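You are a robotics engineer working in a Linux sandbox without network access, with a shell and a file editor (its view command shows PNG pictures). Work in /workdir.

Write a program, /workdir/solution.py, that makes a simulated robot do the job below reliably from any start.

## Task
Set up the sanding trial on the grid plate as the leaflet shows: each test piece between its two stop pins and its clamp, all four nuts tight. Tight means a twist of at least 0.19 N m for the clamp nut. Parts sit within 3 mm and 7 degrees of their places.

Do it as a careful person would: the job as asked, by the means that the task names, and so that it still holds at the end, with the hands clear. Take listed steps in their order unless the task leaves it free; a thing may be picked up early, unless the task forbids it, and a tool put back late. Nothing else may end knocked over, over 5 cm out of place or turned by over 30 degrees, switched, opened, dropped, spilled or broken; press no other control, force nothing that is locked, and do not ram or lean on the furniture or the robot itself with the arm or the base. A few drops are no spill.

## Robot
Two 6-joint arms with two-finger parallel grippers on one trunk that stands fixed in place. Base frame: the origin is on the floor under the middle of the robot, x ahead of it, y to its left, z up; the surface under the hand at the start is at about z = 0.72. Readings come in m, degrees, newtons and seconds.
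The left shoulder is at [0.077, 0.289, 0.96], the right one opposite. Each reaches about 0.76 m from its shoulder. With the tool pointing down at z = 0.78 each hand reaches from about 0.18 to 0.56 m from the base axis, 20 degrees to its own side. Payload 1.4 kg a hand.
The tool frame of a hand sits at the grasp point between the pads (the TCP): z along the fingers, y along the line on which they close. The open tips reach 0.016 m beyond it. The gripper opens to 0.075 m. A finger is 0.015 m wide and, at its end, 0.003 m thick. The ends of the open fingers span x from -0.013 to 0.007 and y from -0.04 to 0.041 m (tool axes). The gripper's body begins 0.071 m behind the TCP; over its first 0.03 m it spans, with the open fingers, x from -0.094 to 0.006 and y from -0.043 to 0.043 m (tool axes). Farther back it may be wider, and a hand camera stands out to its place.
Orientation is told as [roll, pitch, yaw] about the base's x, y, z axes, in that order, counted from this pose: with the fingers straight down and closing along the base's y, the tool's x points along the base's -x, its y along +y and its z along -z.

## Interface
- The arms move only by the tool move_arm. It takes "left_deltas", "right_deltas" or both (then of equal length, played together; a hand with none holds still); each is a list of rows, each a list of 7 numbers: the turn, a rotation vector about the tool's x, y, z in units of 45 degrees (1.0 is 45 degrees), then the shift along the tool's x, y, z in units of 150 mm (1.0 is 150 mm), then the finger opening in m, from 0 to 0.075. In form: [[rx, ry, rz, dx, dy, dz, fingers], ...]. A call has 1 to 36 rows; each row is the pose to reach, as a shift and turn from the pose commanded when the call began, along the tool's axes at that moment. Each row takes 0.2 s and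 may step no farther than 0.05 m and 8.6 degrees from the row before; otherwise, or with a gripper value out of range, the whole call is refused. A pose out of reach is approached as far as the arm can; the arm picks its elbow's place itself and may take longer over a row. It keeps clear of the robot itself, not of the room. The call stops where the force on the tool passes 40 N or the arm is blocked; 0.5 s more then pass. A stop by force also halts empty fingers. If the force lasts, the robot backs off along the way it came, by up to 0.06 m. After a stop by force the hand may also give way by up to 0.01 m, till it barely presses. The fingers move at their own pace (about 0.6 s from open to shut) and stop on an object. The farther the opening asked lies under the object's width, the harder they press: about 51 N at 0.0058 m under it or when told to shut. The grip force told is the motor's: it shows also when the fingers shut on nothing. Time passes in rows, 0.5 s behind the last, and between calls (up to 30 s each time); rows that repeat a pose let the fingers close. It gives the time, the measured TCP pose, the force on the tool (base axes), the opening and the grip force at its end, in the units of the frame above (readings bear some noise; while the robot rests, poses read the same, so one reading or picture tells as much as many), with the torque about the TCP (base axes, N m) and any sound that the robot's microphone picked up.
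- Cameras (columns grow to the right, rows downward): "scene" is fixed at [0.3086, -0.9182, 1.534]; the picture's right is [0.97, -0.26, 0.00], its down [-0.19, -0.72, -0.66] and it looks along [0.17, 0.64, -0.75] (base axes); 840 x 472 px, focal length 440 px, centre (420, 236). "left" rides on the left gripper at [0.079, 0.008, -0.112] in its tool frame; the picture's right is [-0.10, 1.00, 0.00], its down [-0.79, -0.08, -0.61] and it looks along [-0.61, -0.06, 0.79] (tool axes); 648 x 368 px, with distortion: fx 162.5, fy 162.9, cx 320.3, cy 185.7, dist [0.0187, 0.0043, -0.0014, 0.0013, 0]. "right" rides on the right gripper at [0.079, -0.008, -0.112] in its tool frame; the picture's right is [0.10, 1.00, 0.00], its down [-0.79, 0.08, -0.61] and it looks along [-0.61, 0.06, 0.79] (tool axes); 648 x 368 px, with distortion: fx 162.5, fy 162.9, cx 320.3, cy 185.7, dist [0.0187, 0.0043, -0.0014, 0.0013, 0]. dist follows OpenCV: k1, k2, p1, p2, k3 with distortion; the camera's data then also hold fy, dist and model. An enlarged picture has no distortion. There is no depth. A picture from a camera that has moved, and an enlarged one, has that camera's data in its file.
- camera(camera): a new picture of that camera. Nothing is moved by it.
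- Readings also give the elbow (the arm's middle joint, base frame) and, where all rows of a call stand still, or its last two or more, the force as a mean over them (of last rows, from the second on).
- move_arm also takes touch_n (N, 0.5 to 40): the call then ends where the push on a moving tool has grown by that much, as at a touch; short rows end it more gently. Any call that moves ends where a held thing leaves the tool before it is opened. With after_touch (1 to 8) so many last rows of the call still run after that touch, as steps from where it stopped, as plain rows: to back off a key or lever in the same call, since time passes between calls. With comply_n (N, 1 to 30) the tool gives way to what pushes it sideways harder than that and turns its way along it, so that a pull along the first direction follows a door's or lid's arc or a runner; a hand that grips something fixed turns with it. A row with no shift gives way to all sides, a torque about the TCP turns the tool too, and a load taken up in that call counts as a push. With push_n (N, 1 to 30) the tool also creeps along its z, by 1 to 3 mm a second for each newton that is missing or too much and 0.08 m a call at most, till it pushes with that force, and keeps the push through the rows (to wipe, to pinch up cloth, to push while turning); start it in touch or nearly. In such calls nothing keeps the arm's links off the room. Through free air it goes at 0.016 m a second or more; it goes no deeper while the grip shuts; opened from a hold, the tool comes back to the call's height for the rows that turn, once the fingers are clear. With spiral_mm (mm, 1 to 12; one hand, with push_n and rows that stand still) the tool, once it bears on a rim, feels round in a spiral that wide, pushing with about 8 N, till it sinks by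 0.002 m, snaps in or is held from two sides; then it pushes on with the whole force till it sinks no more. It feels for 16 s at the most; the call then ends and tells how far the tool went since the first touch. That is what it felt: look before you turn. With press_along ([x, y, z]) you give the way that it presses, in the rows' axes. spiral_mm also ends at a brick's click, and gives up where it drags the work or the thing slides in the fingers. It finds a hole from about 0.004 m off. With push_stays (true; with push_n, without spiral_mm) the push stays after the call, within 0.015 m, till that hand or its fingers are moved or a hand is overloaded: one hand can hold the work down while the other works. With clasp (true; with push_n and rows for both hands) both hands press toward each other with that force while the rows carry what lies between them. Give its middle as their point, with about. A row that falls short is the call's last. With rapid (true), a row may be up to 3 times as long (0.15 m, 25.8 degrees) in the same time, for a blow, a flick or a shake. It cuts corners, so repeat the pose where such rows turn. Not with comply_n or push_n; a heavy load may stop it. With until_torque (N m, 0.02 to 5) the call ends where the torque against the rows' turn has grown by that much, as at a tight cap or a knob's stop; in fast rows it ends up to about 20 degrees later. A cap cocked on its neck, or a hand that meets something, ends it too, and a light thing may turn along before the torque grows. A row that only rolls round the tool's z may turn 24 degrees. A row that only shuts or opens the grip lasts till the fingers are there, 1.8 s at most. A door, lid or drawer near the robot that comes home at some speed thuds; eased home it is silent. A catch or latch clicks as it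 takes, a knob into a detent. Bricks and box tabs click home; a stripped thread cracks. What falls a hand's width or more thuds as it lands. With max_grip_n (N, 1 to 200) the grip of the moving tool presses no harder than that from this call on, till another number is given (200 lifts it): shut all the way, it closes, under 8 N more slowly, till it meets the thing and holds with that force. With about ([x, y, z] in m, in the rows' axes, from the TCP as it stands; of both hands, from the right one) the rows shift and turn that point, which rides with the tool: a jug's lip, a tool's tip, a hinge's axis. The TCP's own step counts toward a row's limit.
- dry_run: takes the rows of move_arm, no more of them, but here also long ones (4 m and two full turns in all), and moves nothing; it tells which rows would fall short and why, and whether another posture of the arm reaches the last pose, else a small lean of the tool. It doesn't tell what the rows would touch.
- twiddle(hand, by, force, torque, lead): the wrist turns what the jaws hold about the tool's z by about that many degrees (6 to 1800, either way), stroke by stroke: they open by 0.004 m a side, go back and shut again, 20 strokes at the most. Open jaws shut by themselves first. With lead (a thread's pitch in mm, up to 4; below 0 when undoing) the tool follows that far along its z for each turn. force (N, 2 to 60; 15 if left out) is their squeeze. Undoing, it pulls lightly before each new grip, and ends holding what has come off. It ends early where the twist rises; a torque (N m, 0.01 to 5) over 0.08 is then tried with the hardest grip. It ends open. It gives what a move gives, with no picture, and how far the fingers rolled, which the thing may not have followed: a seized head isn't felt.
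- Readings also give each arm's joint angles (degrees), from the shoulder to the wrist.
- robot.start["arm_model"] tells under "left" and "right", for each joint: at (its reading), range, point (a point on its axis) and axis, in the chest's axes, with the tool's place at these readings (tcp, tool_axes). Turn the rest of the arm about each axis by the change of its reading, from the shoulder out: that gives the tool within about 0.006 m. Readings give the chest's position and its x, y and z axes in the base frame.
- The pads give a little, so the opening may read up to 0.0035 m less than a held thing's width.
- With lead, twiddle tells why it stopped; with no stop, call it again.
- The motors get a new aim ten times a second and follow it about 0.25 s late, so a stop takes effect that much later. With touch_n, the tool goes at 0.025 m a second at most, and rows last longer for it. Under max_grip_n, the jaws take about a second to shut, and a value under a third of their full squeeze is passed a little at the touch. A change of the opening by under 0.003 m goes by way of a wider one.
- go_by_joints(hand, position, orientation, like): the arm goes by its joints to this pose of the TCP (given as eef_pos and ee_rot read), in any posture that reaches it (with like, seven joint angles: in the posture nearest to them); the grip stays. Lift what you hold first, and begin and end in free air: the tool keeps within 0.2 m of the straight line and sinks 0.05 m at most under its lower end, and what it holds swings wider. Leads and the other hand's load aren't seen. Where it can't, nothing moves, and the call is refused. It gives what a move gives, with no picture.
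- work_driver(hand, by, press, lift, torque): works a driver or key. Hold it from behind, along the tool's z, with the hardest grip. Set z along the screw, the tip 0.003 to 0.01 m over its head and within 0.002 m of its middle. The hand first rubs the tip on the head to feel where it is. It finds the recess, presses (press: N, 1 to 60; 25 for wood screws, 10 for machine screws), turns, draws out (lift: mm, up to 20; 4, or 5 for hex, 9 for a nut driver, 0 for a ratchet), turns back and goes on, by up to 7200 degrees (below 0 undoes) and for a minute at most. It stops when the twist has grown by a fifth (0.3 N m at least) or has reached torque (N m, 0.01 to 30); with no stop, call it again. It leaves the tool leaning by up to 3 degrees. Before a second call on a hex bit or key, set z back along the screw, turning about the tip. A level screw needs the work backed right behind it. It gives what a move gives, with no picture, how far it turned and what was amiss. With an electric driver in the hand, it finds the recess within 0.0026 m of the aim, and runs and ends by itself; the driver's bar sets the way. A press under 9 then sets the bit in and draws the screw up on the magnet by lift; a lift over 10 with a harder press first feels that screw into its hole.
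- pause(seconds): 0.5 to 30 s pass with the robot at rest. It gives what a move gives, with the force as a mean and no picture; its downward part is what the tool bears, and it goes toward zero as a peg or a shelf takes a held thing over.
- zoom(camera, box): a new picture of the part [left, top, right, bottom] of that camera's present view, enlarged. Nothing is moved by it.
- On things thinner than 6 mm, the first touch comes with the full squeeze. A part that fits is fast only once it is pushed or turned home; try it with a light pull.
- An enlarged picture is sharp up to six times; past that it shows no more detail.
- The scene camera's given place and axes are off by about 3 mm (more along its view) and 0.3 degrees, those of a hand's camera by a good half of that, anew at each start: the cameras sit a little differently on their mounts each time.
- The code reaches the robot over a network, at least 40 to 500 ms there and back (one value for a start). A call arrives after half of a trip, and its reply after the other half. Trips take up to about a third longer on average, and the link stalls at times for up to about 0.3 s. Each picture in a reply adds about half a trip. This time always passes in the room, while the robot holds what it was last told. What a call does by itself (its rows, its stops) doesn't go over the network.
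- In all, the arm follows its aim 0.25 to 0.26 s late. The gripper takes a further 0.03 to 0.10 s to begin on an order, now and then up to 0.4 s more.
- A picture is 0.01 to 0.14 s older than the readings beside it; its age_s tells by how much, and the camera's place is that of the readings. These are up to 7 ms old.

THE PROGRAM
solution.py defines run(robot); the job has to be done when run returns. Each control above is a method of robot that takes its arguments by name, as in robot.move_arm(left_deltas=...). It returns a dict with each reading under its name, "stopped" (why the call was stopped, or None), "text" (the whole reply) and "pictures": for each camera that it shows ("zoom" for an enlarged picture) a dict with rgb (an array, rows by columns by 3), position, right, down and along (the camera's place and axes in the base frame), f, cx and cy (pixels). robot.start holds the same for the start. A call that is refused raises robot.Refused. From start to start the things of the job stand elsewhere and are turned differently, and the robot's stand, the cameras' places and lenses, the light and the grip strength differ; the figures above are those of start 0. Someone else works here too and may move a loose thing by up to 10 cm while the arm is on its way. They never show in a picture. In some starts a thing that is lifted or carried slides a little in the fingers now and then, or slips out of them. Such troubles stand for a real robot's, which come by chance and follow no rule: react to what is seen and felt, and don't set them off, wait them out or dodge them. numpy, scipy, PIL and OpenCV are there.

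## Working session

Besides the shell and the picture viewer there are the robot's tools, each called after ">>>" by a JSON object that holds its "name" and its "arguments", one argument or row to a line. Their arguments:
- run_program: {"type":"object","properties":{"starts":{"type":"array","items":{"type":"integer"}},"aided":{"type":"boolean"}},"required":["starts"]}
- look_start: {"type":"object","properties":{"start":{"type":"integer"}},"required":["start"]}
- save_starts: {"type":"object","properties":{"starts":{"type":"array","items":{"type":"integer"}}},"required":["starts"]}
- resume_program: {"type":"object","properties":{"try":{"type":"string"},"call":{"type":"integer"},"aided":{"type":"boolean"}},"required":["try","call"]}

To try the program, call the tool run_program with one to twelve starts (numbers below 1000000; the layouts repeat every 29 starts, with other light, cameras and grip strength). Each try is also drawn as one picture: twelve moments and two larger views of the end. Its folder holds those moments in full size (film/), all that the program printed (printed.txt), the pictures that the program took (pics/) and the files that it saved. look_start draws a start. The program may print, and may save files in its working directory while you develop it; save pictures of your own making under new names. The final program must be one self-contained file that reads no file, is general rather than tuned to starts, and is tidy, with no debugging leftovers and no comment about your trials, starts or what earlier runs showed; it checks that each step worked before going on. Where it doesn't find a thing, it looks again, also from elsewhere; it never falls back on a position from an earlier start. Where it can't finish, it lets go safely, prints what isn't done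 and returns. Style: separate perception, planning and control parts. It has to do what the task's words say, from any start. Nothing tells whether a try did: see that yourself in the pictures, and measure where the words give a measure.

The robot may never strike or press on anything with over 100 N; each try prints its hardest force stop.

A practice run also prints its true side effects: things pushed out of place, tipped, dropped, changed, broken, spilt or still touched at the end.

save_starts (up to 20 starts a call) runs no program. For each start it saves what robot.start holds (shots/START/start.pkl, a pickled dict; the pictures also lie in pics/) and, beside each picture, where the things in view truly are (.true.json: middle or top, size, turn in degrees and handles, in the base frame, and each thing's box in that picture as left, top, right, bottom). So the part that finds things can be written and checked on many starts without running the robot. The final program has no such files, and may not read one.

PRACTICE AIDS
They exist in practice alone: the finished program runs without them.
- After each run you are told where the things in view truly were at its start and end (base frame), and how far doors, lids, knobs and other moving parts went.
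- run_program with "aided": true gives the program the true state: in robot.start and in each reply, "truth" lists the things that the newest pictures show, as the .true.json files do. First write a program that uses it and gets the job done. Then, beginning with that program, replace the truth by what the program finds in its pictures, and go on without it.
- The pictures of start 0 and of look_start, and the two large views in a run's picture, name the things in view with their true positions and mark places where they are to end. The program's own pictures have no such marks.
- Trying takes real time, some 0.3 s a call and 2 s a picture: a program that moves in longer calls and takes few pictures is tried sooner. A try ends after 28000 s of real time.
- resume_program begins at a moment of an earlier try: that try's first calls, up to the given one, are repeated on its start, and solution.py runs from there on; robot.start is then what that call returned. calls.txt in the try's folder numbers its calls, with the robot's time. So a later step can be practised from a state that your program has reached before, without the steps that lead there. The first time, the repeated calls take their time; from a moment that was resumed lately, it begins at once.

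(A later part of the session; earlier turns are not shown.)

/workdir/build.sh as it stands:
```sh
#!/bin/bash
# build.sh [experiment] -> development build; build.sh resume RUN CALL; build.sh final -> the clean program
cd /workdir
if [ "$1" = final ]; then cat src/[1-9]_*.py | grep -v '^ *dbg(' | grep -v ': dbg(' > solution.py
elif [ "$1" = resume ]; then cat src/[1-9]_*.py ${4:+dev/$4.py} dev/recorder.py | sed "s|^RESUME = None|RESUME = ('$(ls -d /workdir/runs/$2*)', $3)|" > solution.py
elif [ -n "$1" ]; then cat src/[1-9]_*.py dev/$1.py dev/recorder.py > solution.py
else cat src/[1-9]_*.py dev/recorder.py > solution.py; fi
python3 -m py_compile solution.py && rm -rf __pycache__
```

```bash
cd /workdir; cat src/6_job.py
```

```text
# ======================================================================================
# The job
# ======================================================================================

THREAD_LEAD = 1.25 * MM
RACK_PULL = 42 * MM                         # the rack counts as in its place within 50 mm
SLACK_TORQUE, TIGHT_TORQUE = 0.1, 0.33      # N m beyond what the wrist reads while a nut runs free

# Where the hands look from, in the base frame: x, y, z, yaw and tilt.
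LOOKOUTS = {
    "right": [(0.32, -0.22, 0.96, 0, 10), (0.30, -0.50, 0.96, -10, 5), (0.46, -0.50, 0.96, -10, 20),
              (0.32, -0.68, 0.96, -30, 15), (0.48, -0.25, 0.96, 0, 20), (0.26, -0.36, 0.93, 0, -15)],
    "left": [(0.32, 0.04, 0.96, -25, 15), (0.30, 0.22, 0.96, 0, 5), (0.48, 0.10, 0.96, -20, 25),
             (0.42, 0.34, 0.96, 0, 15), (0.26, 0.12, 0.93, -20, -15)],
}
KINDS = (RACK, PIN, CLAMP, NUT) + PIECES


class Job:
    def __init__(self, robot):
        self.robot = robot
        self.right, self.left = Arm(robot, "right"), Arm(robot, "left")
        self.arms = []          # the arms that know where the plate is
        self.bench = Bench()
        self.steps = leaflet_steps()
        self.done = {}
        self.tried = []         # the legs that were begun for the present step
        self.rack_drawn = False
        self.started = []       # the nut that is on a stud but not yet tight

    # ---- getting to know the bench

    def use(self, arm):
        """Clears the way for an arm."""
        for other in (self.right, self.left):
            if other is not arm:
                other.park()

    def calibrate(self, arm):
        """Shows the plate to an arm's camera from several postures; tells whether it mostly was where expected."""
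        fixes = []
        for x, y, z, turn, tilt in ((0, 0.12, 0.12, 0, 10), (0.02, 0.1, 0.08, 85, 0), (0.04, 0.08, 0.08, 0, 35),
                                    (0.02, 0.1, 0.07, -85, 0), (-0.03, 0.13, 0.07, 0, -15), (-0.04, 0.16, 0.07, 0, 20)):
            goal = arm.facing((x, y * arm.outward, z), turn * DEG, tilt * DEG)
            if len(fixes) < 5 and arm.is_easy(goal):
                arm.peer_from(goal)
                fixes.append(arm.fix_on_plate(arm.look(), self.bench))
                arm.fix_mount()
        return 2 * sum(fixes) >= len(fixes)

    def prepare(self, arm):
        """Finds the plate and teaches an arm how its readings relate to it."""
        self.use(arm)
        for spot in LOOKOUTS[arm.side]:
            with contextlib.suppress(Short):
                arm.move(arm.in_base(*spot), grip=OPEN)
            arm.fix_mount()
            view = arm.look()
            if arm.guess_plate(view) and arm.fix_on_plate(view, self.bench) and self.calibrate(arm):
                arm.ready = True
                return
            arm.calibration = Calibration(arm.chain, arm.angles)

    def glance(self, arm, kinds=KINDS):
        """Takes a wide picture, to correct the hand's pose and to see what lies around."""
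        view = arm.look()
        arm.fix_on_plate(view, self.bench)
        if kinds:
            self.bench.notice(view.without([arm.held] * bool(arm.held)), kinds)
        return view

    def survey(self, arm, enough, least=0):
        """Looks around from one place after another until enough() holds; returns the pictures."""
        views = []
        for spot in LOOKOUTS[arm.side]:
            if len(views) >= least and enough():
                break
            self.use(arm)
            arm.peer_from(arm.in_base(*spot))
            views.append(self.glance(arm))
        for t in self.bench.loose: dbg("   knows", t.kind.name, pp(arm.calibration.plate @ frame(t.middle, t.pose[:3, :3])), round(t.score, 2))
        return views

    def look_over(self, point, height=0.07):
        """Brings one camera after another to where it sees a point well, and yields its arm."""
        for turn in (0, 60, -60):
            for arm in sorted(self.arms, key=lambda arm: np.linalg.norm(arm.shoulder - point) - 0.1 * (not arm.parked)):
                inward = (arm.shoulder - point)[:2] / np.linalg.norm((arm.shoulder - point)[:2])
                goals = np.array([arm.facing((*point[:2] + back * inward, height), turn * DEG, tilt * DEG)
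                                  for back in (0, 0.06, -0.05, 0.12) for tilt in (0, 20, 40, -20)])
                goals = goals[arm.is_easy(goals)]
                if len(goals):
                    self.use(arm)
                    arm.peer_from(goals[0])
                    yield arm
                    break

    def look_for(self, lost):
        """Looks from three sides for a thing that has got away: where it last was, then where it seems to be."""
        kind, point = lost.kind, lost.middle
        for last in (False, False, True):
            others = [other for other in KINDS if other is PIN or other is not kind]
            views = [self.glance(arm, others) for arm in self.look_over(point, 0.1)]
            thing = self.bench.search(views, kind, point, 0.2) if views else None
            if not thing:
                return
            if last or np.linalg.norm((thing.middle - point)[:2]) < 0.07:
                self.bench.loose.append(thing)
                if len(self.bench.of_kind(kind)) >= self.wanted(kind):
                    return
            else:
                point = thing.middle

    def wanted(self, kind):
        return sum(step.kind is kind for step in self.steps if step not in self.done)

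    def find(self, kind, goal):
        """The loose things of a kind: fallen ones and those on the plate first, then the handiest."""
        def known():
            return self.bench.of_kind(kind)

        def look_into_rack():
            for rack in self.bench.of_kind(RACK) if kind is PIN and not known() else ():
                for arm in self.look_over(rack.middle, 0.12):
                    self.glance(arm)
                    if known():
                        return

        look_into_rack()
        for arm in self.arms[::-1] if kind in PIECES else self.arms:
            views = self.survey(arm, known)
            look_into_rack()
            for view in views:
                hint = None if known() else self.bench.search([view], kind, view.pose[:3, 3], 0.3)
                if hint:
                    self.look_for(hint)
        if not known():
            raise Missing(f"no loose {kind.name} was found")
        if kind in PIECES:
            return [max(known(), key=lambda thing: thing.score)]
        return sorted(known(), key=lambda thing: np.linalg.norm(thing.middle - self.right.shoulder)
                      + 0.3 * distance(thing.pose, goal) + thing.upright - (surface_at(thing.middle) > TABLE))

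    # ---- taking and carrying

    def spot(self, arm, thing, height):
        """Measures a thing that lies before the hand at about this height. A flat view cannot tell how far off."""
        view = self.bench.clear_view(arm.look_closely(thing), thing)
        if steepness(view, thing, (0, 0, 1)) < FLAT:
            start, doubts = thing, ((1, 3, 2), (1, 7, 2))
        else:
            start, doubts = replace(thing, pose=slid(thing.pose, view.pose, height)), ((3, 3, 1), (7, 7, 1))
        seen = max((refine_resting(view, start, doubt) for doubt in doubts), key=lambda t: t.score)
        dbg("      spot", tw(twist_between(thing.pose, seen.pose, thing.middle)), round(seen.score, 2), "z", round(seen.pose[2, 3] / MM, 1))
        if seen.score < 0.55:
            self.bench.loose.remove(thing)
            raise Lost(thing, "does not lie as it seemed to")
        thing.pose = seen.pose

    def grip(self, arm, thing, grasp):
        """Comes down on a thing by sight and takes hold; a tilted hand first looks from higher up."""
        def above(gap):
            goal = thing.pose @ grasp.tool
            return shifted(goal, z=thing.corners[:, 2].max() + gap - lowest(goal))

        planned = replace(thing)
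        tilt = np.arcsin(-(thing.pose @ grasp.tool)[2, 0])
        arm.travel(above(np.interp(tilt / DEG, (30, 50), (10, 70)) * MM), grip=grasp.opening)
        self.glance(arm)
        if not (thing in self.bench.loose and same_place(thing, planned)
                and abs(thing.turned_from(planned.pose)) < 15 * DEG
                and has_room(thing.pose, grasp, self.bench.around(thing), 1 * MM)):
            raise Trouble(f"the {thing.kind.name} is not where it was seen")
        height = thing.pose[2, 3]
        self.spot(arm, thing, height)
        arm.move(above(5 * MM))
        self.spot(arm, thing, height)
        arm.settle(thing.pose @ grasp.tool, 1.5 * MM)
        self.spot(arm, thing, height)
        before = inv(thing.pose) @ arm.pose
        arm.set_grip(0)
        dbg("      closed", arm.opening, arm.force)
        self.bench.loose.remove(thing)
        if abs(arm.opening - grasp.width) > (grasp.width - 6 * MM if thing.needs_righting else 6 * MM):
            arm.set_grip(grasp.opening)
            raise Lost(thing, "was missed by the fingers")
        arm.take(thing, before @ frame((0, apply(inv(before), thing.kind.middle)[1], 0)))
        self.check_hold(arm)

    def pick(self, arm, thing, grasp):
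        self.grip(arm, thing, grasp)
        thing.seated = False
        arm.move(shifted(arm.pose, z=15 * MM), arm.raised(arm.pose), step=5 * MM, within=np.inf)
        dbg("      lifted", arm.opening, arm.force)

    def check_hold(self, arm):
        """Measures how the thing sits in the fingers, where it may have slid."""
        thing = arm.held
        view, swivel = self.bench.clear_view(arm.look_closely(thing), thing), 4.0 if thing.kind is CLAMP else 1.0
        seen = refine(view, thing, (1.0, 0.7, 0.7, 1.0, 0.7, swivel), 4 * MM, arm.pose[:3, :3])
        dbg("      hold", tw(twist_between(inv(arm.hold), inv(arm.pose) @ seen.pose, apply(inv(arm.pose), thing.middle))), round(seen.score, 2))
        if seen.score < 0.6 and not thing.seated:
            slid_on = refine(view, thing, (2.5, 0.7, 4.0, 1.5, 8.0, swivel), 8 * MM, arm.pose[:3, :3])
            dbg("      hold2", tw(twist_between(inv(arm.hold), inv(arm.pose) @ slid_on.pose, apply(inv(arm.pose), thing.middle))), round(slid_on.score, 2))
            if slid_on.score > seen.score + 0.15 and np.linalg.norm(slid_on.middle - thing.middle) < 10 * MM:
                seen = slid_on
        if seen.score > 0.5:
            arm.take(thing, inv(seen.pose) @ arm.pose)

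    def draw_rack(self, pins, goal):
        """Draws the rack a little nearer, by one of its pins, if others stand beyond reach."""
        def in_reach(point):
            return any(arm.is_easy(arm.facing(point, 0, 50 * DEG)) for arm in self.arms)

        for rack in self.bench.of_kind(RACK):
            far = [seat for seat in rack.pose @ RACK_SEATS if not in_reach(seat[:3, 3])]
            handles = [pin for pin in pins if pin.seated and in_reach(pin.pose[:3, 3])]
            if far and handles and not self.rack_drawn:
                handles.sort(key=lambda pin: distance(pin.pose, np.mean(far, 0)))
                leg = self.choose_leg(handles, goal)
                arm, way = leg.arm, (leg.arm.shoulder - leg.thing.middle)[:2]
                pull = RACK_PULL * way / np.linalg.norm(way)
                self.grip(arm, leg.thing, leg.grasp)
                self.rack_drawn, rack.pose = True, shifted(rack.pose, *pull)
                self.bench.loose = [thing for thing in self.bench.loose if not thing.seated]
                try:
                    arm.move(shifted(arm.pose, *pull, -2 * MM), step=3 * MM, touching=True)
                    dbg("      drawn", pp(arm.pose), arm.force)
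                finally:
                    arm.let_go(14 * MM)
                return True
        return False

    def choose_leg(self, things, goal):
        """The easiest first leg, on the way of one of the things to the goal, that the robot says it can make."""
        blocked = {arm: [] for arm in self.arms}
        for leg in (leg for makeshift in (False, True) for slack in (14 * MM, 7 * MM) for thing in things
                    for leg in plan_legs(self.arms, self.bench, thing, goal, slack, makeshift, self.tried)):
            arm, start, end = leg.arm, leg.thing.pose @ leg.grasp.tool, leg.place @ leg.grasp.tool
            if any(np.allclose(pose, tool, atol=0.02) for pose in blocked[arm] for tool in (start, end)):
                continue
            self.use(arm)
            arm.rise()
            dbg(*DEBUG["quiet"])
            if not arm.can_reach(arm.raised(start), shifted(start, x=-8 * MM, z=-8 * MM)):
                blocked[arm].append(start)
            elif not arm.can_reach(arm.raised(start), arm.raised(end), shifted(end, x=-8 * MM, z=-8 * MM)):
                blocked[arm].append(end)
            else:
                return leg
        self.bench.loose = [thing for thing in self.bench.loose if thing not in things]
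        raise Lost(things[0], "lies where no hand can take it")

    def fetch(self, kind, goal):
        """Takes a thing so that it can go to the goal, putting it down to change the grasp if need be."""
        for _ in range(4):
            things = self.find(kind, goal)
            if kind is PIN and self.draw_rack(things, goal):
                continue
            leg = self.choose_leg(things, goal)
            self.tried.append(leg)
            self.pick(leg.arm, leg.thing, leg.grasp)
            if leg.final:
                return leg.arm, leg.place
            self.put_down(leg.arm, leg.place)
        raise Trouble(f"the {kind.name} could not be brought to its place")

    def bring(self, arm, place):
        arm.travel(place @ arm.hold)
        self.glance(arm)
        self.check_hold(arm)

    def put_down(self, arm, place):
        """Puts the held thing on the table."""
        thing = arm.held
        self.bring(arm, place)
        arm.move(shifted(place, z=7 * MM) @ arm.hold)
        self.sink(arm, place, -4 * MM)
        arm.let_go((10 if thing.upright else 16) * MM)
        thing.pose = frame((*thing.pose[:2, 3], place[2, 3]), place[:3, :3])
        if thing.upright and thing.kind is not PIN:
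            self.bench.loose.append(thing)
            arm.rise()
        else:
            arm.move(arm.pose @ frame((0, 0, -35 * MM)), step=8 * MM, within=np.inf)
            self.look_for(thing)

    # ---- fitting

    def line_up(self, arm, place, within):
        """Lowers the held thing to a place in free air, by sight, so that the joints keep moving one way.

        A test piece or a clamp comes from behind, so as not to land on what it is to lie against.
        """
        behind = {PIN: {}, NUT: {}, CLAMP: {7: 3.5, 3: 3.5}}.get(arm.held.kind, {7: 6, 3: 2})     # by height, in mm
        for count, height in enumerate((7, 3, 0, -0.7, 7, 3, 0, -0.7, 7, 3, 0)):
            aim = shifted(place, x=-behind.get(height, 0) * MM, z=height * MM)
            arm.move(aim @ arm.hold, step=6 * MM)
            if np.linalg.norm((arm.held.pose - aim)[:3, 3]) > 9 * MM:
                raise Trouble(f"something holds the {arm.side} hand back")
            self.glance(arm, ())
            miss = twist_between(arm.held.pose, place, place[:3, 3])
            dbg("      line up", height, tw(miss), arm.force)
            centred = np.linalg.norm(miss[:2]) < within + 0.08 * MM * count
            if height < 4 and centred and np.linalg.norm(miss[3:]) < 1 * DEG:
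                return

    def sink(self, arm, place, height):
        """Lowers the held thing straight down to a height over its place; tells how high it has stayed."""
        arm.move(shifted(arm.pose, z=place[2, 3] + height - arm.held.pose[2, 3]), step=2 * MM, touching=True)
        dbg("      sink", round(height / MM), tw(twist_between(place, arm.held.pose, place[:3, 3])), arm.force)
        return arm.held.pose[2, 3] - place[2, 3]

    def fit_in(self, arm, place, mouth, is_in):
        """Lowers the held thing into a hole or over a stud, met at the height of mouth, until is_in() holds.

        A pin in a tilted hand is aimed a little short: its tip slides forward as it bears down.
        """
        self.bring(arm, place)
        for attempt, short in enumerate((2.2, 4, -1, 7, -4, 3, 10, -7)):
            aside = 0.7 * np.sqrt(attempt) * MM * np.array([np.cos(2.4 * attempt), np.sin(2.4 * attempt)])
            aside -= short * MM * (place @ arm.hold)[:2, 2] * (arm.held.kind is PIN)
            self.line_up(arm, shifted(place, *aside, mouth + 3 * MM), 0.7 * MM)
            if is_in(self.sink(arm, place, mouth - 8 * MM)):
                return
            arm.move(shifted(arm.pose, z=place[2, 3] + mouth + 12 * MM - arm.held.pose[2, 3]), step=5 * MM)
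            self.check_hold(arm)
            if not has_room(place, Grasp(arm.hold, arm.opening, arm.opening), self.bench.around(), 1.5 * MM):
                break
        raise Trouble(f"the {arm.held.kind.name} does not go into its place")

    def slide_home(self, arm, place, mouth):
        """Pushes a pin down its hole, or a clamp down its stud."""
        def is_in(height):
            for depth in (3, 7):
                if 2 * MM < height < mouth - 4 * MM:
                    height = self.sink(arm, place, -depth * MM)
            return height < mouth - 8.5 * MM

        self.fit_in(arm, place, mouth, is_in)

    def lay_against_pins(self, arm, place):
        """Lays the held test piece down just behind its stop pins and eases it up to them."""
        self.bring(arm, place)
        arm.move(shifted(place, x=-9 * MM, z=24 * MM) @ arm.hold)
        aim = shifted(place, x=-0.3 * MM)
        ledge = CLAMP.size[2] * any(other.kind is CLAMP and abs((other.pose - place)[1, 3]) < PITCH
                                    for other in self.bench.placed)
        for attempt in range(5):
            if attempt:
                arm.move(shifted(arm.pose, x=-6 * MM, z=16 * MM + ledge), step=5 * MM)
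                self.check_hold(arm)
            self.line_up(arm, shifted(aim, x=-1.5 * MM, z=3 * MM + ledge), 1.0 * MM)
            if ledge:
                arm.move(shifted(aim, x=2 * MM, z=ledge) @ arm.hold, step=2 * MM, touching=True)
            arm.move(shifted(aim, z=-2 * MM) @ arm.hold, step=2 * MM, touching=True)
            self.glance(arm, ())
            miss = twist_between(arm.held.pose, place, place[:3, 3])
            dbg("      laid", tw(miss), arm.force)
            if np.linalg.norm(miss[:2] * (0.5, 1)) < 1.2 * MM + 0.15 * MM * attempt and miss[2] > -5 * MM:
                break
            aim = shifted(aim, *np.clip(0.5 * miss[:2], -1 * MM, 1 * MM))
        if miss[2] < -1 * MM:
            self.sink(arm, place, -3 * MM)
        arm.let_go(push=max(miss[0], 0) + 3 * MM)

    def measure(self, arm, kind, place, height=0.0):
        """The thing that is expected at a place, as the camera finds it there."""
        self.glance(arm, ())
        thing = Thing(kind, shifted(place, z=height), seated=kind is PIN)
        view = self.bench.clear_view(arm.look_closely(thing), thing)
        spread = (3, 3, 0.3, 0.1, 0.1, 5) if kind in PIECES else (0.5, 0.5, 3, 0.1, 0.1, 5 if kind is CLAMP else 0.01)
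        seen = max((refine(view, thing, spread, reach * MM) for reach in (3, 7)), key=lambda t: t.score)
        dbg("   measured", kind.name, tw(twist_between(place, seen.pose, place[:3, 3])), round(seen.score, 2))
        return seen

    def confirm(self, arm, step, within):
        """Books a step as done if one of two looks finds its thing in place; else the thing counts as loose again."""
        if step in self.done:
            self.bench.placed.remove(self.done.pop(step))
        for again in (False, True):
            arm = next(self.look_over(step.place[:3, 3]), arm) if again else arm
            seen = self.measure(arm, step.kind, step.place)
            x, y, z = (seen.pose - step.place)[:3, 3]
            square = abs(seen.turned_from(step.place)) < 5 * DEG
            if seen.score > 0.4 and square and np.linalg.norm([x, y, max(z, 0)]) < within:
                self.book(step, seen)
                return True
        if step.kind is not PIN or seen.score < 0.55:
            self.look_for(seen)
        if seen.score >= 0.55 and not any(same_place(seen, other) for other in self.bench.of_kind(step.kind)):
            self.bench.loose.append(seen)
        return False

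    def book(self, step, thing):
        self.done[step] = thing
        self.bench.placed.append(thing)

    # ---- tightening

    def turns_for(self, arm, place, hold):
        """The turns of a nut, clockwise, that make the longest stroke which the arm can follow."""
        turns = turning_range(arm, place, hold)
        for cut in (0, 2, 3, 4, 5):
            turns = turns[cut:len(turns) - cut]
            tools = [shifted(place, x=-4 * MM, z=5 * MM) @ level(0, 0, 0, turn) @ hold for turn in turns[::3]]
            if len(turns) > 9 and arm.can_reach(arm.raised(tools[0]), *tools):
                dbg("      turns", (turns[[0, -1]] + yaw_of(place @ hold)) / DEG)
                return turns
        return turns[:0]

    def stroke(self, arm, tools, twists):
        """Turns the held nut through these tool poses; returns its twist if it has become tight, else None.

        The twists read so far are mostly those of the nut running free, so they tell the wrist's own friction.
        """
        def twist():
            twists.append(arm.torque[2])
            dbg("         twist", round(yaw_of(arm.pose) / DEG), arm.torque, arm.force)
            return twists[-1] - np.median(twists[:12])

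        yaws = np.array([yaw_of(tool) for tool in tools])
        ahead = tools[1:]
        while ahead:
            arm.move(ahead.pop(0), touching=True)
            felt = twist()
            if felt > TIGHT_TORQUE:
                return felt
            if ahead and felt < SLACK_TORQUE:
                arm.move(*ahead[::-1][::3][::-1], touching=True, until_torque=0.27)
                ahead = tools[max(np.argmin(np.abs(wrap(yaws - yaw_of(arm.pose)))), len(tools) - len(ahead)) + 1:]
                twist()
        return None

    def set_on_stud(self, arm, place):
        """Sets the held nut on its stud and gives it a first turn."""
        mouth = STUD.size[2] - place[2, 3]
        turns = self.turns_for(arm, place, arm.hold)
        turns = turns if len(turns) else np.zeros(1)
        self.fit_in(arm, place @ level(0, 0, 0, turns[0]), mouth, lambda height: height < mouth - 1.2 * MM)
        low = shifted(place, z=arm.held.pose[2, 3] - place[2, 3] - 3 * MM)
        self.started.append(Thing(NUT, place))
        try:
            self.stroke(arm, [low @ level(0, 0, 0, turn) @ arm.hold for turn in turns], [])
        finally:
            arm.let_go(14 * MM)

    def tighten(self, place):
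        """Turns the nut that is on a stud, stroke by stroke, until it is down and tight; returns its twist."""
        for arm, hold in ways_to_turn(self.arms, place):
            self.use(arm)
            turns = self.turns_for(arm, place, hold)
            if len(turns):
                break
        else:
            raise Trouble("no hand has room to turn the nut")
        nut, height, twists = self.started[0], 6 * MM, []
        advance = THREAD_LEAD * (turns[0] - turns[-1]) / (2 * np.pi)

        def tools(height):
            return [shifted(place, z=height) @ level(0, 0, 0, turn) @ hold for turn in turns]

        arm.travel(tools(height)[0], grip=NUT.size[0] + 14 * MM)
        for count in range(int(16 * MM / advance)):
            seen = self.measure(arm, NUT, place, height)
            if seen.score > 0.35:
                height = max(0, height + (seen.pose[2, 3] - place[2, 3] - height) * (0.6 if count else 1))
            arm.settle(tools(height)[0], 1.2 * MM)
            arm.set_grip(0)
            if abs(arm.opening - NUT.size[0]) > 5 * MM:
                arm.set_grip(NUT.size[0] + 14 * MM)
                raise Lost(self.started.pop(), "has come off its stud")
            arm.take(nut, hold)
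            try:
                twist = self.stroke(arm, tools(max(height - 2.5 * MM, -1.5 * MM)), twists)
                dbg("      stroke", twist, round(height / MM, 1), tw(twist_between(place, nut.pose, place[:3, 3]))[:5], arm.force, arm.opening)
            finally:
                arm.let_go(14 * MM)
            if twist and height < 1.5 * MM:
                return twist
            height = max(height - advance, 0)
            arm.move(*tools(height + 3 * MM)[::3][::-1])
        raise Trouble("the nut does not get tight")

    # ---- the steps

    def carry_out(self, step):
        if not self.started:
            arm, place = self.fetch(step.kind, step.place)
            if step.kind is PIN:
                self.slide_home(arm, place, -PIN.corners[:, 2].min())
            elif step.kind is CLAMP:
                self.slide_home(arm, place, STUD.size[2])
            elif step.kind is NUT:
                self.set_on_stud(arm, place)
            else:
                self.lay_against_pins(arm, place)
        if step.kind is NUT:
            twist = self.tighten(step.place)
            self.book(step, self.started.pop())
            print(f"The nut at {step.letter} is tightened to {twist:.2f} N m")
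        else:
            arm.let_go()
            arm.rise()
            if not self.confirm(arm, step, min(1.9 + 0.15 * len(self.tried), 2.6) * MM):
                raise Trouble(f"the {step.kind.name} does not sit well")

    def free_hands(self):
        """Puts down on the table whatever a hand still holds, and lifts the hands clear."""
        for arm in self.arms:
            try:
                arm.rise()
            except Trouble:
                arm.let_go()
                arm.rise()
                raise
            if arm.held:
                thing = arm.held
                places = free_places(self.bench, thing, thing.pose, pose_to_leave(thing))
                grasp = Grasp(arm.hold, arm.opening, arm.opening + 10 * MM)
                costs = efforts(arm, self.bench, thing, places, [grasp])[:, 0]
                ranked = [places[k] for k in np.argsort(costs + [3 * distance(place, thing.pose) for place in places])]
                self.put_down(arm, next((place for place in ranked[:40] if arm.can_reach(
                    arm.raised(place @ arm.hold), shifted(place, x=-8 * MM, z=-8 * MM) @ arm.hold)), ranked[0]))

    def attempt(self, step):
        """Carries a step out, starting it anew when it goes wrong."""
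        lost, self.tried = None, []
        for _ in range(10):
            dbg("STEP", step.kind.name, step.letter)
            try:
                self.free_hands()
                if lost:
                    self.look_for(lost)
                lost = None
                return self.carry_out(step)
            except (Trouble, self.robot.Refused, np.linalg.LinAlgError, cv2.error) as trouble:
                dbg("!!", trouble)
                lost, reason = getattr(trouble, "thing", lost), trouble
                if isinstance(trouble, Missing):
                    break
        raise Trouble(reason)

    def inspect(self, within):
        """Looks again at the test pieces and the clamps that have no nut yet; tells whether all are still in place."""
        count = len(self.done)
        for letter, y, *_ in STATIONS:
            steps = [step for step in self.steps
                     if step in self.done and step.letter == letter and step.kind is not PIN]
            arm = next(self.look_over(np.array([STUD_X + 0.06, y, 0])), None)
            for step in steps[:1 if steps[-1].kind is NUT else 2] if arm else ():
                self.confirm(arm, step, within)
                if step not in self.done: dbg("!! inspection", step.kind.name, step.letter)
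        return len(self.done) == count

    def get_ready(self):
        for arm, kinds in ((self.left, PIECES), (self.right, (PIN, CLAMP, NUT))):
            self.prepare(arm)
            if arm.ready:
                self.arms.insert(0, arm)
                self.survey(arm, lambda: all(len(self.bench.of_kind(kind)) >= self.wanted(kind) for kind in kinds), 3)
        if not self.arms:
            raise Trouble("the grid plate was not found")

    def do(self):
        self.get_ready()
        for left_out in ((CLAMP, NUT), (NUT,), ()):
            for _ in range(3):
                for step in self.steps:
                    if step not in self.done and step.kind not in left_out:
                        self.attempt(step)
                if self.inspect((2.7 if left_out else 3.0) * MM):
                    break


def run(robot):
    job = Job(robot)
    for part in (job.do, job.free_hands, lambda: job.use(None)):
        try:
            part()
        except Exception as trouble:    # whatever has gone wrong, the hands still let go and withdraw
            dbg(_tb.format_exc())
            print("Stopped:", trouble)
    for step in job.steps:
        if step not in job.done:
            print(f"Not done: {step.kind.name} at {step.letter}")
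```

```bash
cd /workdir; cat src/5_control.py
```

```text
# ======================================================================================
# Control
# ======================================================================================

class Trouble(Exception):
    """A step did not work out."""


class Short(Trouble):
    """A hand does not get to its goal, for the end of its reach or for the robot's own body."""


class Missing(Trouble):
    """A thing is nowhere to be found."""


class Lost(Trouble):
    """A thing has got away, near the pose that it last had."""

    def __init__(self, thing, how):
        super().__init__(f"the {thing.kind.name} {how}")
        self.thing = thing


class Arm:
    """One arm with its gripper and camera. Poses are true poses in the plate's frame."""

    def __init__(self, robot, side):
        start = robot.start
        self.robot, self.side = robot, side
        self.chain = Chain(start["arm_model"][side], frame(start["chest position"], np.array(start["chest axes"]).T))
        self.outward = 1 if side == "left" else -1
        self.grip = OPEN
        self.held = self.hold = self.calibration = None     # hold is the tool's pose in the held thing's frame
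        self._note(start)
        self.calibration = Calibration(self.chain, self.angles)
        self.drive = Drive(self.chain, self.read)
        picture = start["pictures"][side]
        self.gains = colour_cast(picture["rgb"])
        self.wide = View(picture, self.gains)
        self.mount = inv(self.read) @ self.wide.pose
        self.mounted = self.ready = self.parked = False

    # ---- readings

    def _note(self, reply):
        side = self.side
        turn = Rotation.from_euler("xyz", reply[side + "_ee_rot"], degrees=True).as_matrix()
        self.read = frame(reply[side + "_eef_pos"], turn @ tool_axes(0, 0))
        self.opening = reply[side + "_opening"]
        self.force, self.torque = np.array(reply[side + "_force"]), np.array(reply[side + "_wrist_torque"])
        self.angles = self.chain.solve(self.read)
        if self.calibration:
            self.calibration.follow(self.angles)
        if self.held:
            self.held.pose = self.pose @ inv(self.hold)
        return reply

    @property
    def pose(self):
        return self.calibration.true_pose(self.read)

    @property
    def load(self):
        """The corners of the held thing in the tool's frame."""
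        return apply(inv(self.hold), self.held.kind.corners) if self.held else np.zeros((0, 3))

    def in_base(self, x, y, z, yaw=0, tilt=0):
        return inv(self.calibration.to_base) @ frame((x, y, z), tool_axes(yaw * DEG, tilt * DEG))

    @property
    def shoulder(self):
        return apply(inv(self.calibration.plate), self.chain.shoulder)

    def facing(self, point, turn, tilt):
        """The tool at a point, with the camera looking away from the shoulder but for a turn."""
        x, y, _ = point - self.shoulder
        return frame(point, tool_axes(np.arctan2(y, x) + turn, tilt))

    def is_easy(self, tools):
        margin = self.chain.margin(self.calibration.rough_angles(tools))
        return (margin > 7 * DEG) & (self.calibration.room(tools) > 8 * MM)

    # ---- moving

    def _rows(self, base, poses):
        rows, last = [], np.zeros(3)
        for step in inv(base) @ np.array(poses):
            turn = rotvec(step)
            long_way = turn * (1 - 2 * np.pi / max(np.linalg.norm(turn), 1e-9))
            last = min(turn, long_way, key=lambda way: np.linalg.norm(way - last))
            rows.append([*(last / (45 * DEG)).tolist(), *(step[:3, 3] / 0.15).tolist(), float(self.grip)])
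        return rows

    def _send(self, aims, **options):
        """Sends the motors through these aims, in rows that are short enough."""
        starts = [self.drive.aim] + aims[:-1]
        aims = [row for start, end in zip(starts, aims) for row in self._line(start, end, 0.048, 8.3 * DEG)]
        self.parked = False
        while aims:
            batch, aims = aims[:36], aims[36:]
            rows = self._rows(self.drive.aim, batch)
            reply = self._note(self.robot.move_arm(**{self.side + "_deltas": rows}, **options))
            self.drive.aim = batch[-1]
            stop = reply["stopped"] or ""
            if stop:
                self.drive.aim = self.read
            if self.held and ("left the tool" in stop or self.opening < 3 * MM):
                thing, self.held = self.held, None
                self.let_go()
                raise Lost(thing, "slipped out of the fingers")
            if "torque grew" in stop:
                return
            if stop:
                raise Trouble(f"the {self.side} arm was {stop}")
            if any("out of reach" in key for key in reply):
                self.drive.revise(self.angles, self.calibration.load, 1.0)
                raise Short(f"the {self.side} arm fell short")

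    def _line(self, start, end, step, turn=7.6 * DEG):
        twist = twist_between(start, end, start[:3, 3])
        count = int(np.ceil(max(np.linalg.norm(twist[:3]) / step, np.linalg.norm(twist[3:]) / turn, 1e-6)))
        return [nudge(twist * (k + 1) / count, start[:3, 3]) @ start for k in range(count)]

    def _swing(self, start, angles, end, end_angles):
        """Read poses along a joint motion, kept off the robot's body.

        The lowest point follows a straight ramp, so that a load cannot fall far; an empty hand arches over it.
        """
        shares = np.linspace(0, 1, 121)
        poses = [self.chain.forward(angles + share * (end_angles - angles))[0] for share in shares]
        heights = np.linspace(lowest(start, self.load), lowest(end, self.load), len(shares))
        if not self.held:
            heights += np.minimum(12 * MM, 0.5 * distance(start, end) * np.minimum(shares, 1 - shares))
        rooms = np.minimum(self.chain.room(start) + 0.15 * shares, self.chain.room(end) + 0.15 * (1 - shares))
        path = [start]
        for k, (share, pose) in enumerate(zip(shares, poses)):
            pose[2, 3] += heights[k] - lowest(pose, self.load)
            pose[0, 3] += 1.3 * max(0, min(rooms[k], 30 * MM) - self.chain.room(pose))
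            gap = twist_between(path[-1], pose, path[-1][:3, 3])
            pace = 0.5 if len(path) == 1 or share > 0.93 else 1.0
            if k and (np.linalg.norm(gap[:3]) > 0.04 * pace or np.linalg.norm(gap[3:]) > 7.5 * DEG * pace):
                path.append(poses[k - 1])
        return path[1:] + self._line(path[-1], end, 0.04)

    def _path(self, goals, step, within):
        """Read poses through the goals, within a distance: straight to near ones, by the joints to far ones."""
        poses, last, angles = [], self.read, self.angles
        for goal in goals:
            read, next_angles, short = self.calibration.reading_for(goal)
            if short > within:
                raise Short(f"the {self.side} hand cannot reach {np.round(goal[:3, 3], 3)}")
            far = distance(last, read) > 0.06 or np.abs(next_angles - angles)[[0, 5]].max() > 25 * DEG
            poses += self._swing(last, angles, read, next_angles) if far else self._line(last, read, step)
            last, angles = read, next_angles
        return poses

    def move(self, *goals, grip=None, step=0.015, within=4 * MM, touching=False, **options):
        """Goes through the goals. With touching, something may hold the hand back on the way."""
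        self.grip = self.grip if grip is None else grip
        start, poses = self.read, self._path(goals, step, within)
        self._send(self.drive.aims(self.angles, poses + poses[-1:], self.calibration.load), **options)
        if not touching:
            if np.linalg.norm(self.force) > 7:      # in free air, such a reading means that the arm still swings
                self._note(self.robot.pause(seconds=0.5))
            way, miss = (np.linalg.norm((pose - poses[-1])[:3, 3]) for pose in (start, self.read))
            self.drive.revise(self.angles, self.calibration.load, min(1.0, 0.35 + way / 0.3 + (miss / (10 * MM)) ** 2))
        dbg("         move miss", tw(twist_between(poses[-1], self.read, poses[-1][:3, 3])), "way", round(np.linalg.norm((start - poses[-1])[:3, 3]) / MM), self.force)

    def settle(self, goal, within):
        """Goes to a near goal, and tries again while the joints' friction keeps the hand off it."""
        for _ in range(4):
            self.move(goal, step=6 * MM)
            dbg("      settle", tw(twist_between(self.pose, goal, self.pose[:3, 3])), self.force)
            if np.linalg.norm((self.pose - goal)[:3, 3]) < within:
                break

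    def raised(self, pose):
        return shifted(pose, z=max(0, TRAVEL - lowest(pose, self.load)))

    def rise(self):
        if lowest(self.pose, self.load) < TRAVEL - 8 * MM:
            self.move(shifted(self.pose, z=8 * MM), self.raised(self.pose), step=8 * MM, within=np.inf)

    def travel(self, goal, grip=None):
        """Rises clear of everything and goes to the goal, or to a clear height above it."""
        self.rise()
        self.move(self.raised(goal), grip=grip, within=10 * MM)

    def peer_from(self, goal):
        """Goes to a place to look from, or as near to it as the arm gets."""
        with contextlib.suppress(Short):
            self.travel(goal, grip=OPEN)

    def can_reach(self, *goals):
        """Asks the robot whether the arm gets through these poses without meeting itself."""
        try:
            poses = self._path(goals, 0.1, 2 * MM)
        except Short:
            return False
        poses = poses[::-1][::int(np.ceil(len(poses) / 36))][::-1]
        try:
            reply = self.robot.dry_run(**{self.side + "_deltas": self._rows(self.drive.aim, poses)})
        except self.robot.Refused:
            return True
        return not any("fall short" in key for key in reply)

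    def park(self):
        if not self.parked:
            self.travel(self.in_base(0.24, 0.54 * self.outward, 0.9, 35 * self.outward))
            self.parked = True

        self.grip = opening
        self._send([self.drive.aim] * 2)

    def take(self, thing, hold):
        self.held, self.hold, self.calibration.load = thing, hold, thing.kind.mass
        thing.pose = self.pose @ inv(hold)

    def let_go(self, room=10 * MM, push=0.0):
        """Stops bearing down and carrying first, so that the arm does not spring away as the fingers open."""
        self.calibration.load = 0.0
        if self.held:
            self.held, self.drive.sides = None, np.zeros(6)
            rest = self.read @ inv(self.pose) @ shifted(self.pose, x=push)
            self._send(self.drive.aims(self.angles, [rest] * 2, 0.0))
        if self.grip == 0:
            self.set_grip(min(OPEN, self.opening + room))

    # ---- looking

    def look(self, at=None, zoom=1.0):
        """A picture from the hand camera, enlarged about a point if asked."""
        self.wide.pose = self.pose @ self.mount
        if zoom > 1:
            size = np.array(self.wide.hidden.shape[::-1])
            half = size / zoom / 2
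            middle = np.clip(self.wide.pixels(at), half, size - half)
            corners = np.round(np.r_[middle - half, middle + half]).astype(int).tolist()
            picture = self.robot.zoom(camera=self.side, box=corners)["pictures"]["zoom"]
        else:
            picture = self.robot.camera(camera=self.side)["pictures"][self.side]
        view = View(picture, self.gains)
        view.pose = self.pose @ self.mount
        body = box(100, 130, -100, -58) + (-0.044, 0, 0)
        view.hide([apply(self.pose, solid) for solid in finger_solids(self.opening) + [body]])
        return view

    def look_closely(self, thing):
        """An enlarged picture that a thing fills well, with some room around it."""
        self.wide.pose = self.pose @ self.mount
        pixels = self.wide.pixels(thing.corners)
        extent = np.ptp(pixels, axis=0) + 0.03 * self.wide.scale(thing.middle)
        return self.look(thing.middle, min(6.0, (self.wide.hidden.shape[::-1] / extent).min()))

    def fix_mount(self):
        """Finds how the camera sits on the hand from the outline of the fingers, unless that is known."""
        if self.mounted:
            return
        tool = self.pose
        view = self.look(tool[:3, 3], 2.2)
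        view.hidden[:] = 0
        view.hide([apply(tool, box(120, 160, -100, -45) + (-0.05, 0, 0))])
        fingers = [apply(tool, solid) for solid in finger_solids(self.opening)]
        prior = np.diag([3 * MM] * 3 + [0.2 * DEG] * 3) ** 2
        fit = fit_solids(view, [(fingers, "shade")], 5 * MM, prior, view.pose[:3, 3])
        if fit.edges > 0.5:
            self.mount, self.mounted = inv(tool) @ inv(nudge(fit.twist, view.pose[:3, 3])) @ view.pose, True
        dbg("   mount", pp(self.mount), round(fit.edges, 2))

    def guess_plate(self, view):
        """Starts the calibration anew, with the error of the wrist that makes the plate look most like itself."""
        guesses = []
        for wrist in itertools.product(np.arange(-7.5, 8, 2.5) * DEG, repeat=2):
            self.calibration = Calibration(self.chain, self.angles, wrist=wrist)
            view.pose = self.pose @ self.mount
            match, plate = find_plate(view)
            guesses.append((match - np.sum(np.square(wrist)) * 2, plate, wrist))
        match, plate, wrist = max(guesses, key=lambda guess: guess[0])
        dbg("   plate at", round(match, 2), plate is not None and pp(plate), np.array(wrist) / DEG)
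        if match > 0.9:
            self.calibration = Calibration(self.chain, self.angles, plate, wrist)
            view.pose = self.pose @ self.mount
        return match > 0.9

    def fix_on_plate(self, view, bench):
        """Corrects the hand's pose by what the picture shows of the plate."""
        pivot = self.pose[:3, 3]
        things = bench.studs + bench.placed + bench.loose + [self.held] * bool(self.held)
        fit = fit_plate(view, things, [t for t in bench.placed if t.kind is CLAMP], self.calibration.doubt(), pivot)
        dbg("      plate", tw(fit.twist), "sd", tw(np.sqrt(np.diag(fit.spread)))[:3], round(fit.edges, 2), fit.spots)
        clear = fit.spots >= 14 and fit.edges > 0.45
        if not (clear or self.ready and (fit.spots >= 5 or fit.edges > 0.5 and surface_at(pivot) > TABLE)):
            return False
        self.calibration.learn(self.read, inv(nudge(fit.twist, pivot)) @ self.pose, fit.spread)
        view.pose = self.pose @ self.mount
        if self.held:
            self.held.pose = self.pose @ inv(self.hold)
        return True
```

```bash
cd /workdir; ./build.sh; awk 'length>120 && !/dbg\(/ {print FILENAME": "FNR": "length}' src/*.py; cp -r src src_bak_046
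```

```text
src/3_perception.py: 617: 122
src/4_planning.py: 273: 124
```

>>> {"name": "run_program", "arguments": {
  "starts": [53,51,54,52]
}}

```text
start 53: the program ran to its end; ended at 2174 s after 1161 calls; force stops 0; side effects: none; picture: runs/046_start53/film.png
truly, at the start (base frame, m): beech test piece middle [0.449, 0.107, 0.734], turned -93.0 degrees; stop pin middle [0.637, -0.406, 0.743], turned -98.0 degrees; stop pin middle [0.631, -0.446, 0.743], turned -98.0 degrees; side clamp middle [0.305, -0.366, 0.725], turned -74.0 degrees; primed test piece middle [0.337, 0.223, 0.734], turned -157.0 degrees; stop pin middle [0.625, -0.485, 0.743], turned -98.0 degrees; stop pin middle [0.62, -0.525, 0.743], turned -98.0 degrees; side clamp middle [0.362, -0.504, 0.725], turned -115.0 degrees; brass test piece middle [0.701, -0.021, 0.734], turned -55.0 degrees; stop pin middle [0.676, -0.412, 0.743], turned -98.0 degrees; stop pin middle [0.67, -0.451, 0.743], turned -98.0 degrees; side clamp middle [0.456, -0.37, 0.725], turned -88.0 degrees; lacquered test piece middle [0.513, 0.229, 0.734], turned 129.0 degrees; stop pin middle [0.665, -0.491, 0.743], turned -98.0 degrees; stop pin middle [0.659, -0.531, 0.743], turned -98.0 degrees; side clamp middle [0.476, -0.478, 0.725], turned -31.0 degrees
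truly, at the end (base frame, m): beech test piece middle [0.489, -0.006, 0.75], turned -91.0 degrees; side clamp middle [0.398, -0.006, 0.741], turned -91.0 degrees; primed test piece middle [0.474, -0.102, 0.75], turned -90.0 degrees; stop pin middle [0.53, -0.086, 0.738], turned -45.0 degrees; stop pin middle [0.466, -0.182, 0.738], turned -60.0 degrees; side clamp middle [0.398, -0.198, 0.741], turned -91.0 degrees; brass test piece middle [0.441, -0.198, 0.75], turned -90.0 degrees; stop pin middle [0.53, -0.118, 0.738], turned -75.0 degrees; stop pin middle [0.466, -0.214, 0.738], turned -76.0 degrees; side clamp middle [0.398, -0.103, 0.741], turned -91.0 degrees; lacquered test piece middle [0.458, -0.294, 0.75], turned 90.0 degrees; stop pin middle [0.498, -0.278, 0.738], turned -75.0 degrees; stop pin middle [0.498, -0.311, 0.738], turned -75.0 degrees; side clamp middle [0.397, -0.294, 0.741], turned -91.0 degrees; clamp nut middle [0.388, -0.006, 0.754], turned 112.0 degrees; clamp nut middle [0.388, -0.102, 0.754], turned 97.0 degrees
The nut at A is tightened to 0.42 N m
The nut at B is tightened to 0.43 N m
The nut at C is tightened to 0.43 N m
The nut at D is tightened to 0.41 N m

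start 51: the program ran to its end; ended at 1804 s after 1251 calls; force stops 0; side effects: none; picture: runs/046_start51/film.png
truly, at the start (base frame, m): beech test piece middle [0.227, 0.015, 0.734], turned -84.0 degrees; stop pin middle [0.442, -0.512, 0.743], turned -62.0 degrees; stop pin middle [0.461, -0.548, 0.743], turned -62.0 degrees; side clamp middle [0.195, -0.507, 0.725], turned -90.0 degrees; primed test piece middle [0.218, 0.154, 0.734], turned -68.0 degrees; stop pin middle [0.479, -0.583, 0.743], turned -62.0 degrees; stop pin middle [0.498, -0.619, 0.743], turned -62.0 degrees; side clamp middle [0.202, -0.628, 0.725], turned -144.0 degrees; brass test piece middle [0.34, -0.007, 0.734], turned -83.0 degrees; stop pin middle [0.478, -0.494, 0.743], turned -62.0 degrees; stop pin middle [0.496, -0.529, 0.743], turned -62.0 degrees; side clamp middle [0.275, -0.539, 0.725], turned -87.0 degrees; lacquered test piece middle [0.454, 0.084, 0.734], turned 165.0 degrees; stop pin middle [0.515, -0.565, 0.743], turned -62.0 degrees; stop pin middle [0.533, -0.6, 0.743], turned -62.0 degrees; side clamp middle [0.296, -0.63, 0.725], turned 3.0 degrees
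truly, at the end (base frame, m): beech test piece middle [0.34, -0.106, 0.75], turned -90.0 degrees; side clamp middle [0.248, -0.106, 0.741], turned -90.0 degrees; primed test piece middle [0.323, -0.201, 0.75], turned 90.0 degrees; stop pin middle [0.316, -0.282, 0.738], turned -30.0 degrees; stop pin middle [0.348, -0.378, 0.738], turned -51.0 degrees; side clamp middle [0.247, -0.298, 0.741], turned -90.0 degrees; brass test piece middle [0.29, -0.298, 0.75], turned -90.0 degrees; stop pin middle [0.412, -0.122, 0.738], turned -31.0 degrees; stop pin middle [0.38, -0.218, 0.738], turned -16.0 degrees; side clamp middle [0.247, -0.202, 0.741], turned -91.0 degrees; lacquered test piece middle [0.308, -0.393, 0.75], turned 90.0 degrees; stop pin middle [0.316, -0.314, 0.738], turned 75.0 degrees; stop pin middle [0.348, -0.41, 0.738], turned -30.0 degrees; side clamp middle [0.248, -0.394, 0.741], turned -91.0 degrees; clamp nut middle [0.238, -0.202, 0.754], turned -150.0 degrees; clamp nut middle [0.238, -0.106, 0.754], turned 31.0 degrees
The nut at A is tightened to 0.42 N m
The nut at B is tightened to 0.43 N m
The nut at C is tightened to 0.34 N m
The nut at D is tightened to 0.36 N m

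start 54: the program ran to its end; ended at 1943 s after 1313 calls; force stops 0; side effects: none; picture: runs/046_start54/film.png
truly, at the start (base frame, m): beech test piece middle [0.218, 0.009, 0.734], turned -107.0 degrees; stop pin middle [0.444, -0.52, 0.743], turned -95.0 degrees; stop pin middle [0.44, -0.56, 0.743], turned -95.0 degrees; side clamp middle [0.193, -0.483, 0.725], turned -105.0 degrees; primed test piece middle [0.218, 0.114, 0.734], turned -83.0 degrees; stop pin middle [0.436, -0.6, 0.743], turned -95.0 degrees; stop pin middle [0.433, -0.64, 0.743], turned -95.0 degrees; side clamp middle [0.191, -0.577, 0.725], turned -65.0 degrees; brass test piece middle [0.549, -0.02, 0.734], turned -96.0 degrees; stop pin middle [0.484, -0.524, 0.743], turned -95.0 degrees; stop pin middle [0.48, -0.564, 0.743], turned -95.0 degrees; side clamp middle [0.299, -0.506, 0.725], turned -104.0 degrees; lacquered test piece middle [0.397, 0.115, 0.734], turned 129.0 degrees; stop pin middle [0.476, -0.604, 0.743], turned -95.0 degrees; stop pin middle [0.473, -0.644, 0.743], turned -95.0 degrees; side clamp middle [0.265, -0.573, 0.725], turned 98.0 degrees
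truly, at the end (base frame, m): beech test piece middle [0.34, -0.108, 0.75], turned -90.0 degrees; stop pin middle [0.412, -0.122, 0.738], turned -45.0 degrees; side clamp middle [0.247, -0.107, 0.741], turned -90.0 degrees; primed test piece middle [0.324, -0.203, 0.75], turned 90.0 degrees; stop pin middle [0.38, -0.218, 0.738], turned -45.0 degrees; stop pin middle [0.316, -0.314, 0.738], turned -165.0 degrees; side clamp middle [0.248, -0.299, 0.741], turned -91.0 degrees; brass test piece middle [0.291, -0.298, 0.75], turned -90.0 degrees; stop pin middle [0.38, -0.186, 0.738], turned -60.0 degrees; stop pin middle [0.316, -0.282, 0.738], turned -31.0 degrees; side clamp middle [0.248, -0.203, 0.741], turned -91.0 degrees; lacquered test piece middle [0.308, -0.393, 0.75], turned 90.0 degrees; stop pin middle [0.348, -0.379, 0.738], turned -75.0 degrees; stop pin middle [0.348, -0.41, 0.738], turned -74.0 degrees; side clamp middle [0.248, -0.394, 0.741], turned -91.0 degrees; clamp nut middle [0.238, -0.106, 0.754], turned 23.0 degrees
The nut at A is tightened to 0.41 N m
The nut at B is tightened to 0.35 N m
The nut at C is tightened to 0.43 N m
The nut at D is tightened to 0.43 N m

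start 52: the program ran to its end; ended at 1523 s after 1101 calls; force stops 0; side effects: none; picture: runs/046_start52/film.png
truly, at the start (base frame, m): beech test piece middle [0.318, -0.03, 0.734], turned -92.0 degrees; stop pin middle [0.548, -0.548, 0.743], turned -74.0 degrees; stop pin middle [0.558, -0.587, 0.743], turned -74.0 degrees; side clamp middle [0.28, -0.53, 0.725], turned -80.0 degrees; primed test piece middle [0.349, 0.092, 0.734], turned -74.0 degrees; stop pin middle [0.569, -0.625, 0.743], turned -74.0 degrees; stop pin middle [0.58, -0.664, 0.743], turned -74.0 degrees; side clamp middle [0.272, -0.611, 0.725], turned -58.0 degrees; brass test piece middle [0.484, -0.04, 0.734], turned -66.0 degrees; stop pin middle [0.586, -0.537, 0.743], turned -74.0 degrees; stop pin middle [0.597, -0.576, 0.743], turned -74.0 degrees; side clamp middle [0.362, -0.546, 0.725], turned 172.0 degrees; lacquered test piece middle [0.593, -0.04, 0.734], turned -105.0 degrees; stop pin middle [0.608, -0.614, 0.743], turned -74.0 degrees; stop pin middle [0.618, -0.653, 0.743], turned -74.0 degrees; side clamp middle [0.371, -0.622, 0.725], turned -51.0 degrees
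truly, at the end (base frame, m): beech test piece middle [0.44, -0.156, 0.75], turned -90.0 degrees; stop pin middle [0.512, -0.172, 0.738], turned -31.0 degrees; stop pin middle [0.512, -0.14, 0.738], turned -30.0 degrees; side clamp middle [0.348, -0.156, 0.741], turned -92.0 degrees; primed test piece middle [0.424, -0.252, 0.75], turned -90.0 degrees; stop pin middle [0.416, -0.333, 0.738], turned -45.0 degrees; stop pin middle [0.448, -0.428, 0.738], turned -60.0 degrees; side clamp middle [0.347, -0.348, 0.741], turned -91.0 degrees; brass test piece middle [0.39, -0.348, 0.75], turned -90.0 degrees; stop pin middle [0.48, -0.236, 0.738], turned -45.0 degrees; stop pin middle [0.48, -0.268, 0.738], turned -45.0 degrees; side clamp middle [0.348, -0.252, 0.741], turned -92.0 degrees; lacquered test piece middle [0.408, -0.445, 0.75], turned -90.0 degrees; stop pin middle [0.416, -0.365, 0.738], turned -45.0 degrees; stop pin middle [0.448, -0.461, 0.738], turned -45.0 degrees; side clamp middle [0.347, -0.444, 0.741], turned -91.0 degrees
The nut at A is tightened to 0.41 N m
The nut at B is tightened to 0.41 N m
The nut at C is tightened to 0.36 N m
The nut at D is tightened to 0.44 N m
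```

```bash
cd /workdir; for s in 53 51 54 52; do echo "== $s"; grep -n "!!\|>>" runs/046_start$s/dbg.txt | cut -c1-160 | head -30; done
```

```text
== 53
1403:#774 1280s         >> move_arm ['stopped in row 24 (right hand): the torque grew by the amount asked; the commanded pose is now the measured one']
1553:#895 1575s         >> move_arm ['stopped in row 18 (right hand): the torque grew by the amount asked; the commanded pose is now the measured one']
1701:#1015 1857s         >> move_arm ['stopped in row 18 (right hand): the torque grew by the amount asked; the commanded pose is now the measured one']
1856:#1141 2144s         >> move_arm ['stopped in row 16 (right hand): the torque grew by the amount asked; the commanded pose is now the measured one']
== 51
1553:#923 1252s         >> move_arm ['stopped in row 20 (right hand): the torque grew by the amount asked; the commanded pose is now the measured one']
1733:#1073 1517s         >> move_arm ['stopped in row 13 (right hand): the torque grew by the amount asked; the commanded pose is now the measured one']
1924:#1234 1787s         >> move_arm ['stopped in row 6 (right hand): the torque grew by the amount asked; the commanded pose is now the measured one']
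== 54
1432:#823 1085s         >> move_arm ['stopped in row 6 (right hand): the torque grew by the amount asked; the commanded pose is now the measured one']
1627:#980 1363s         >> move_arm ['stopped in row 13 (right hand): the torque grew by the amount asked; the commanded pose is now the measured one']
1817:#1137 1644s         >> move_arm ['stopped in row 6 (right hand): the torque grew by the amount asked; the commanded pose is now the measured one']
2009:#1295 1922s         >> move_arm ['stopped in row 21 (right hand): the torque grew by the amount asked; the commanded pose is now the measured one']
== 52
1268:#721 811s         >> move_arm ['stopped in row 17 (right hand): the torque grew by the amount asked; the commanded pose is now the measured one']
1423:#844 1043s         >> move_arm ['stopped in row 11 (right hand): the torque grew by the amount asked; the commanded pose is now the measured one']
1570:#966 1282s         >> move_arm ['stopped in row 10 (right hand): the torque grew by the amount asked; the commanded pose is now the measured one']
1711:#1083 1505s         >> move_arm ['stopped in row 20 (right hand): the torque grew by the amount asked; the commanded pose is now the measured one']
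```

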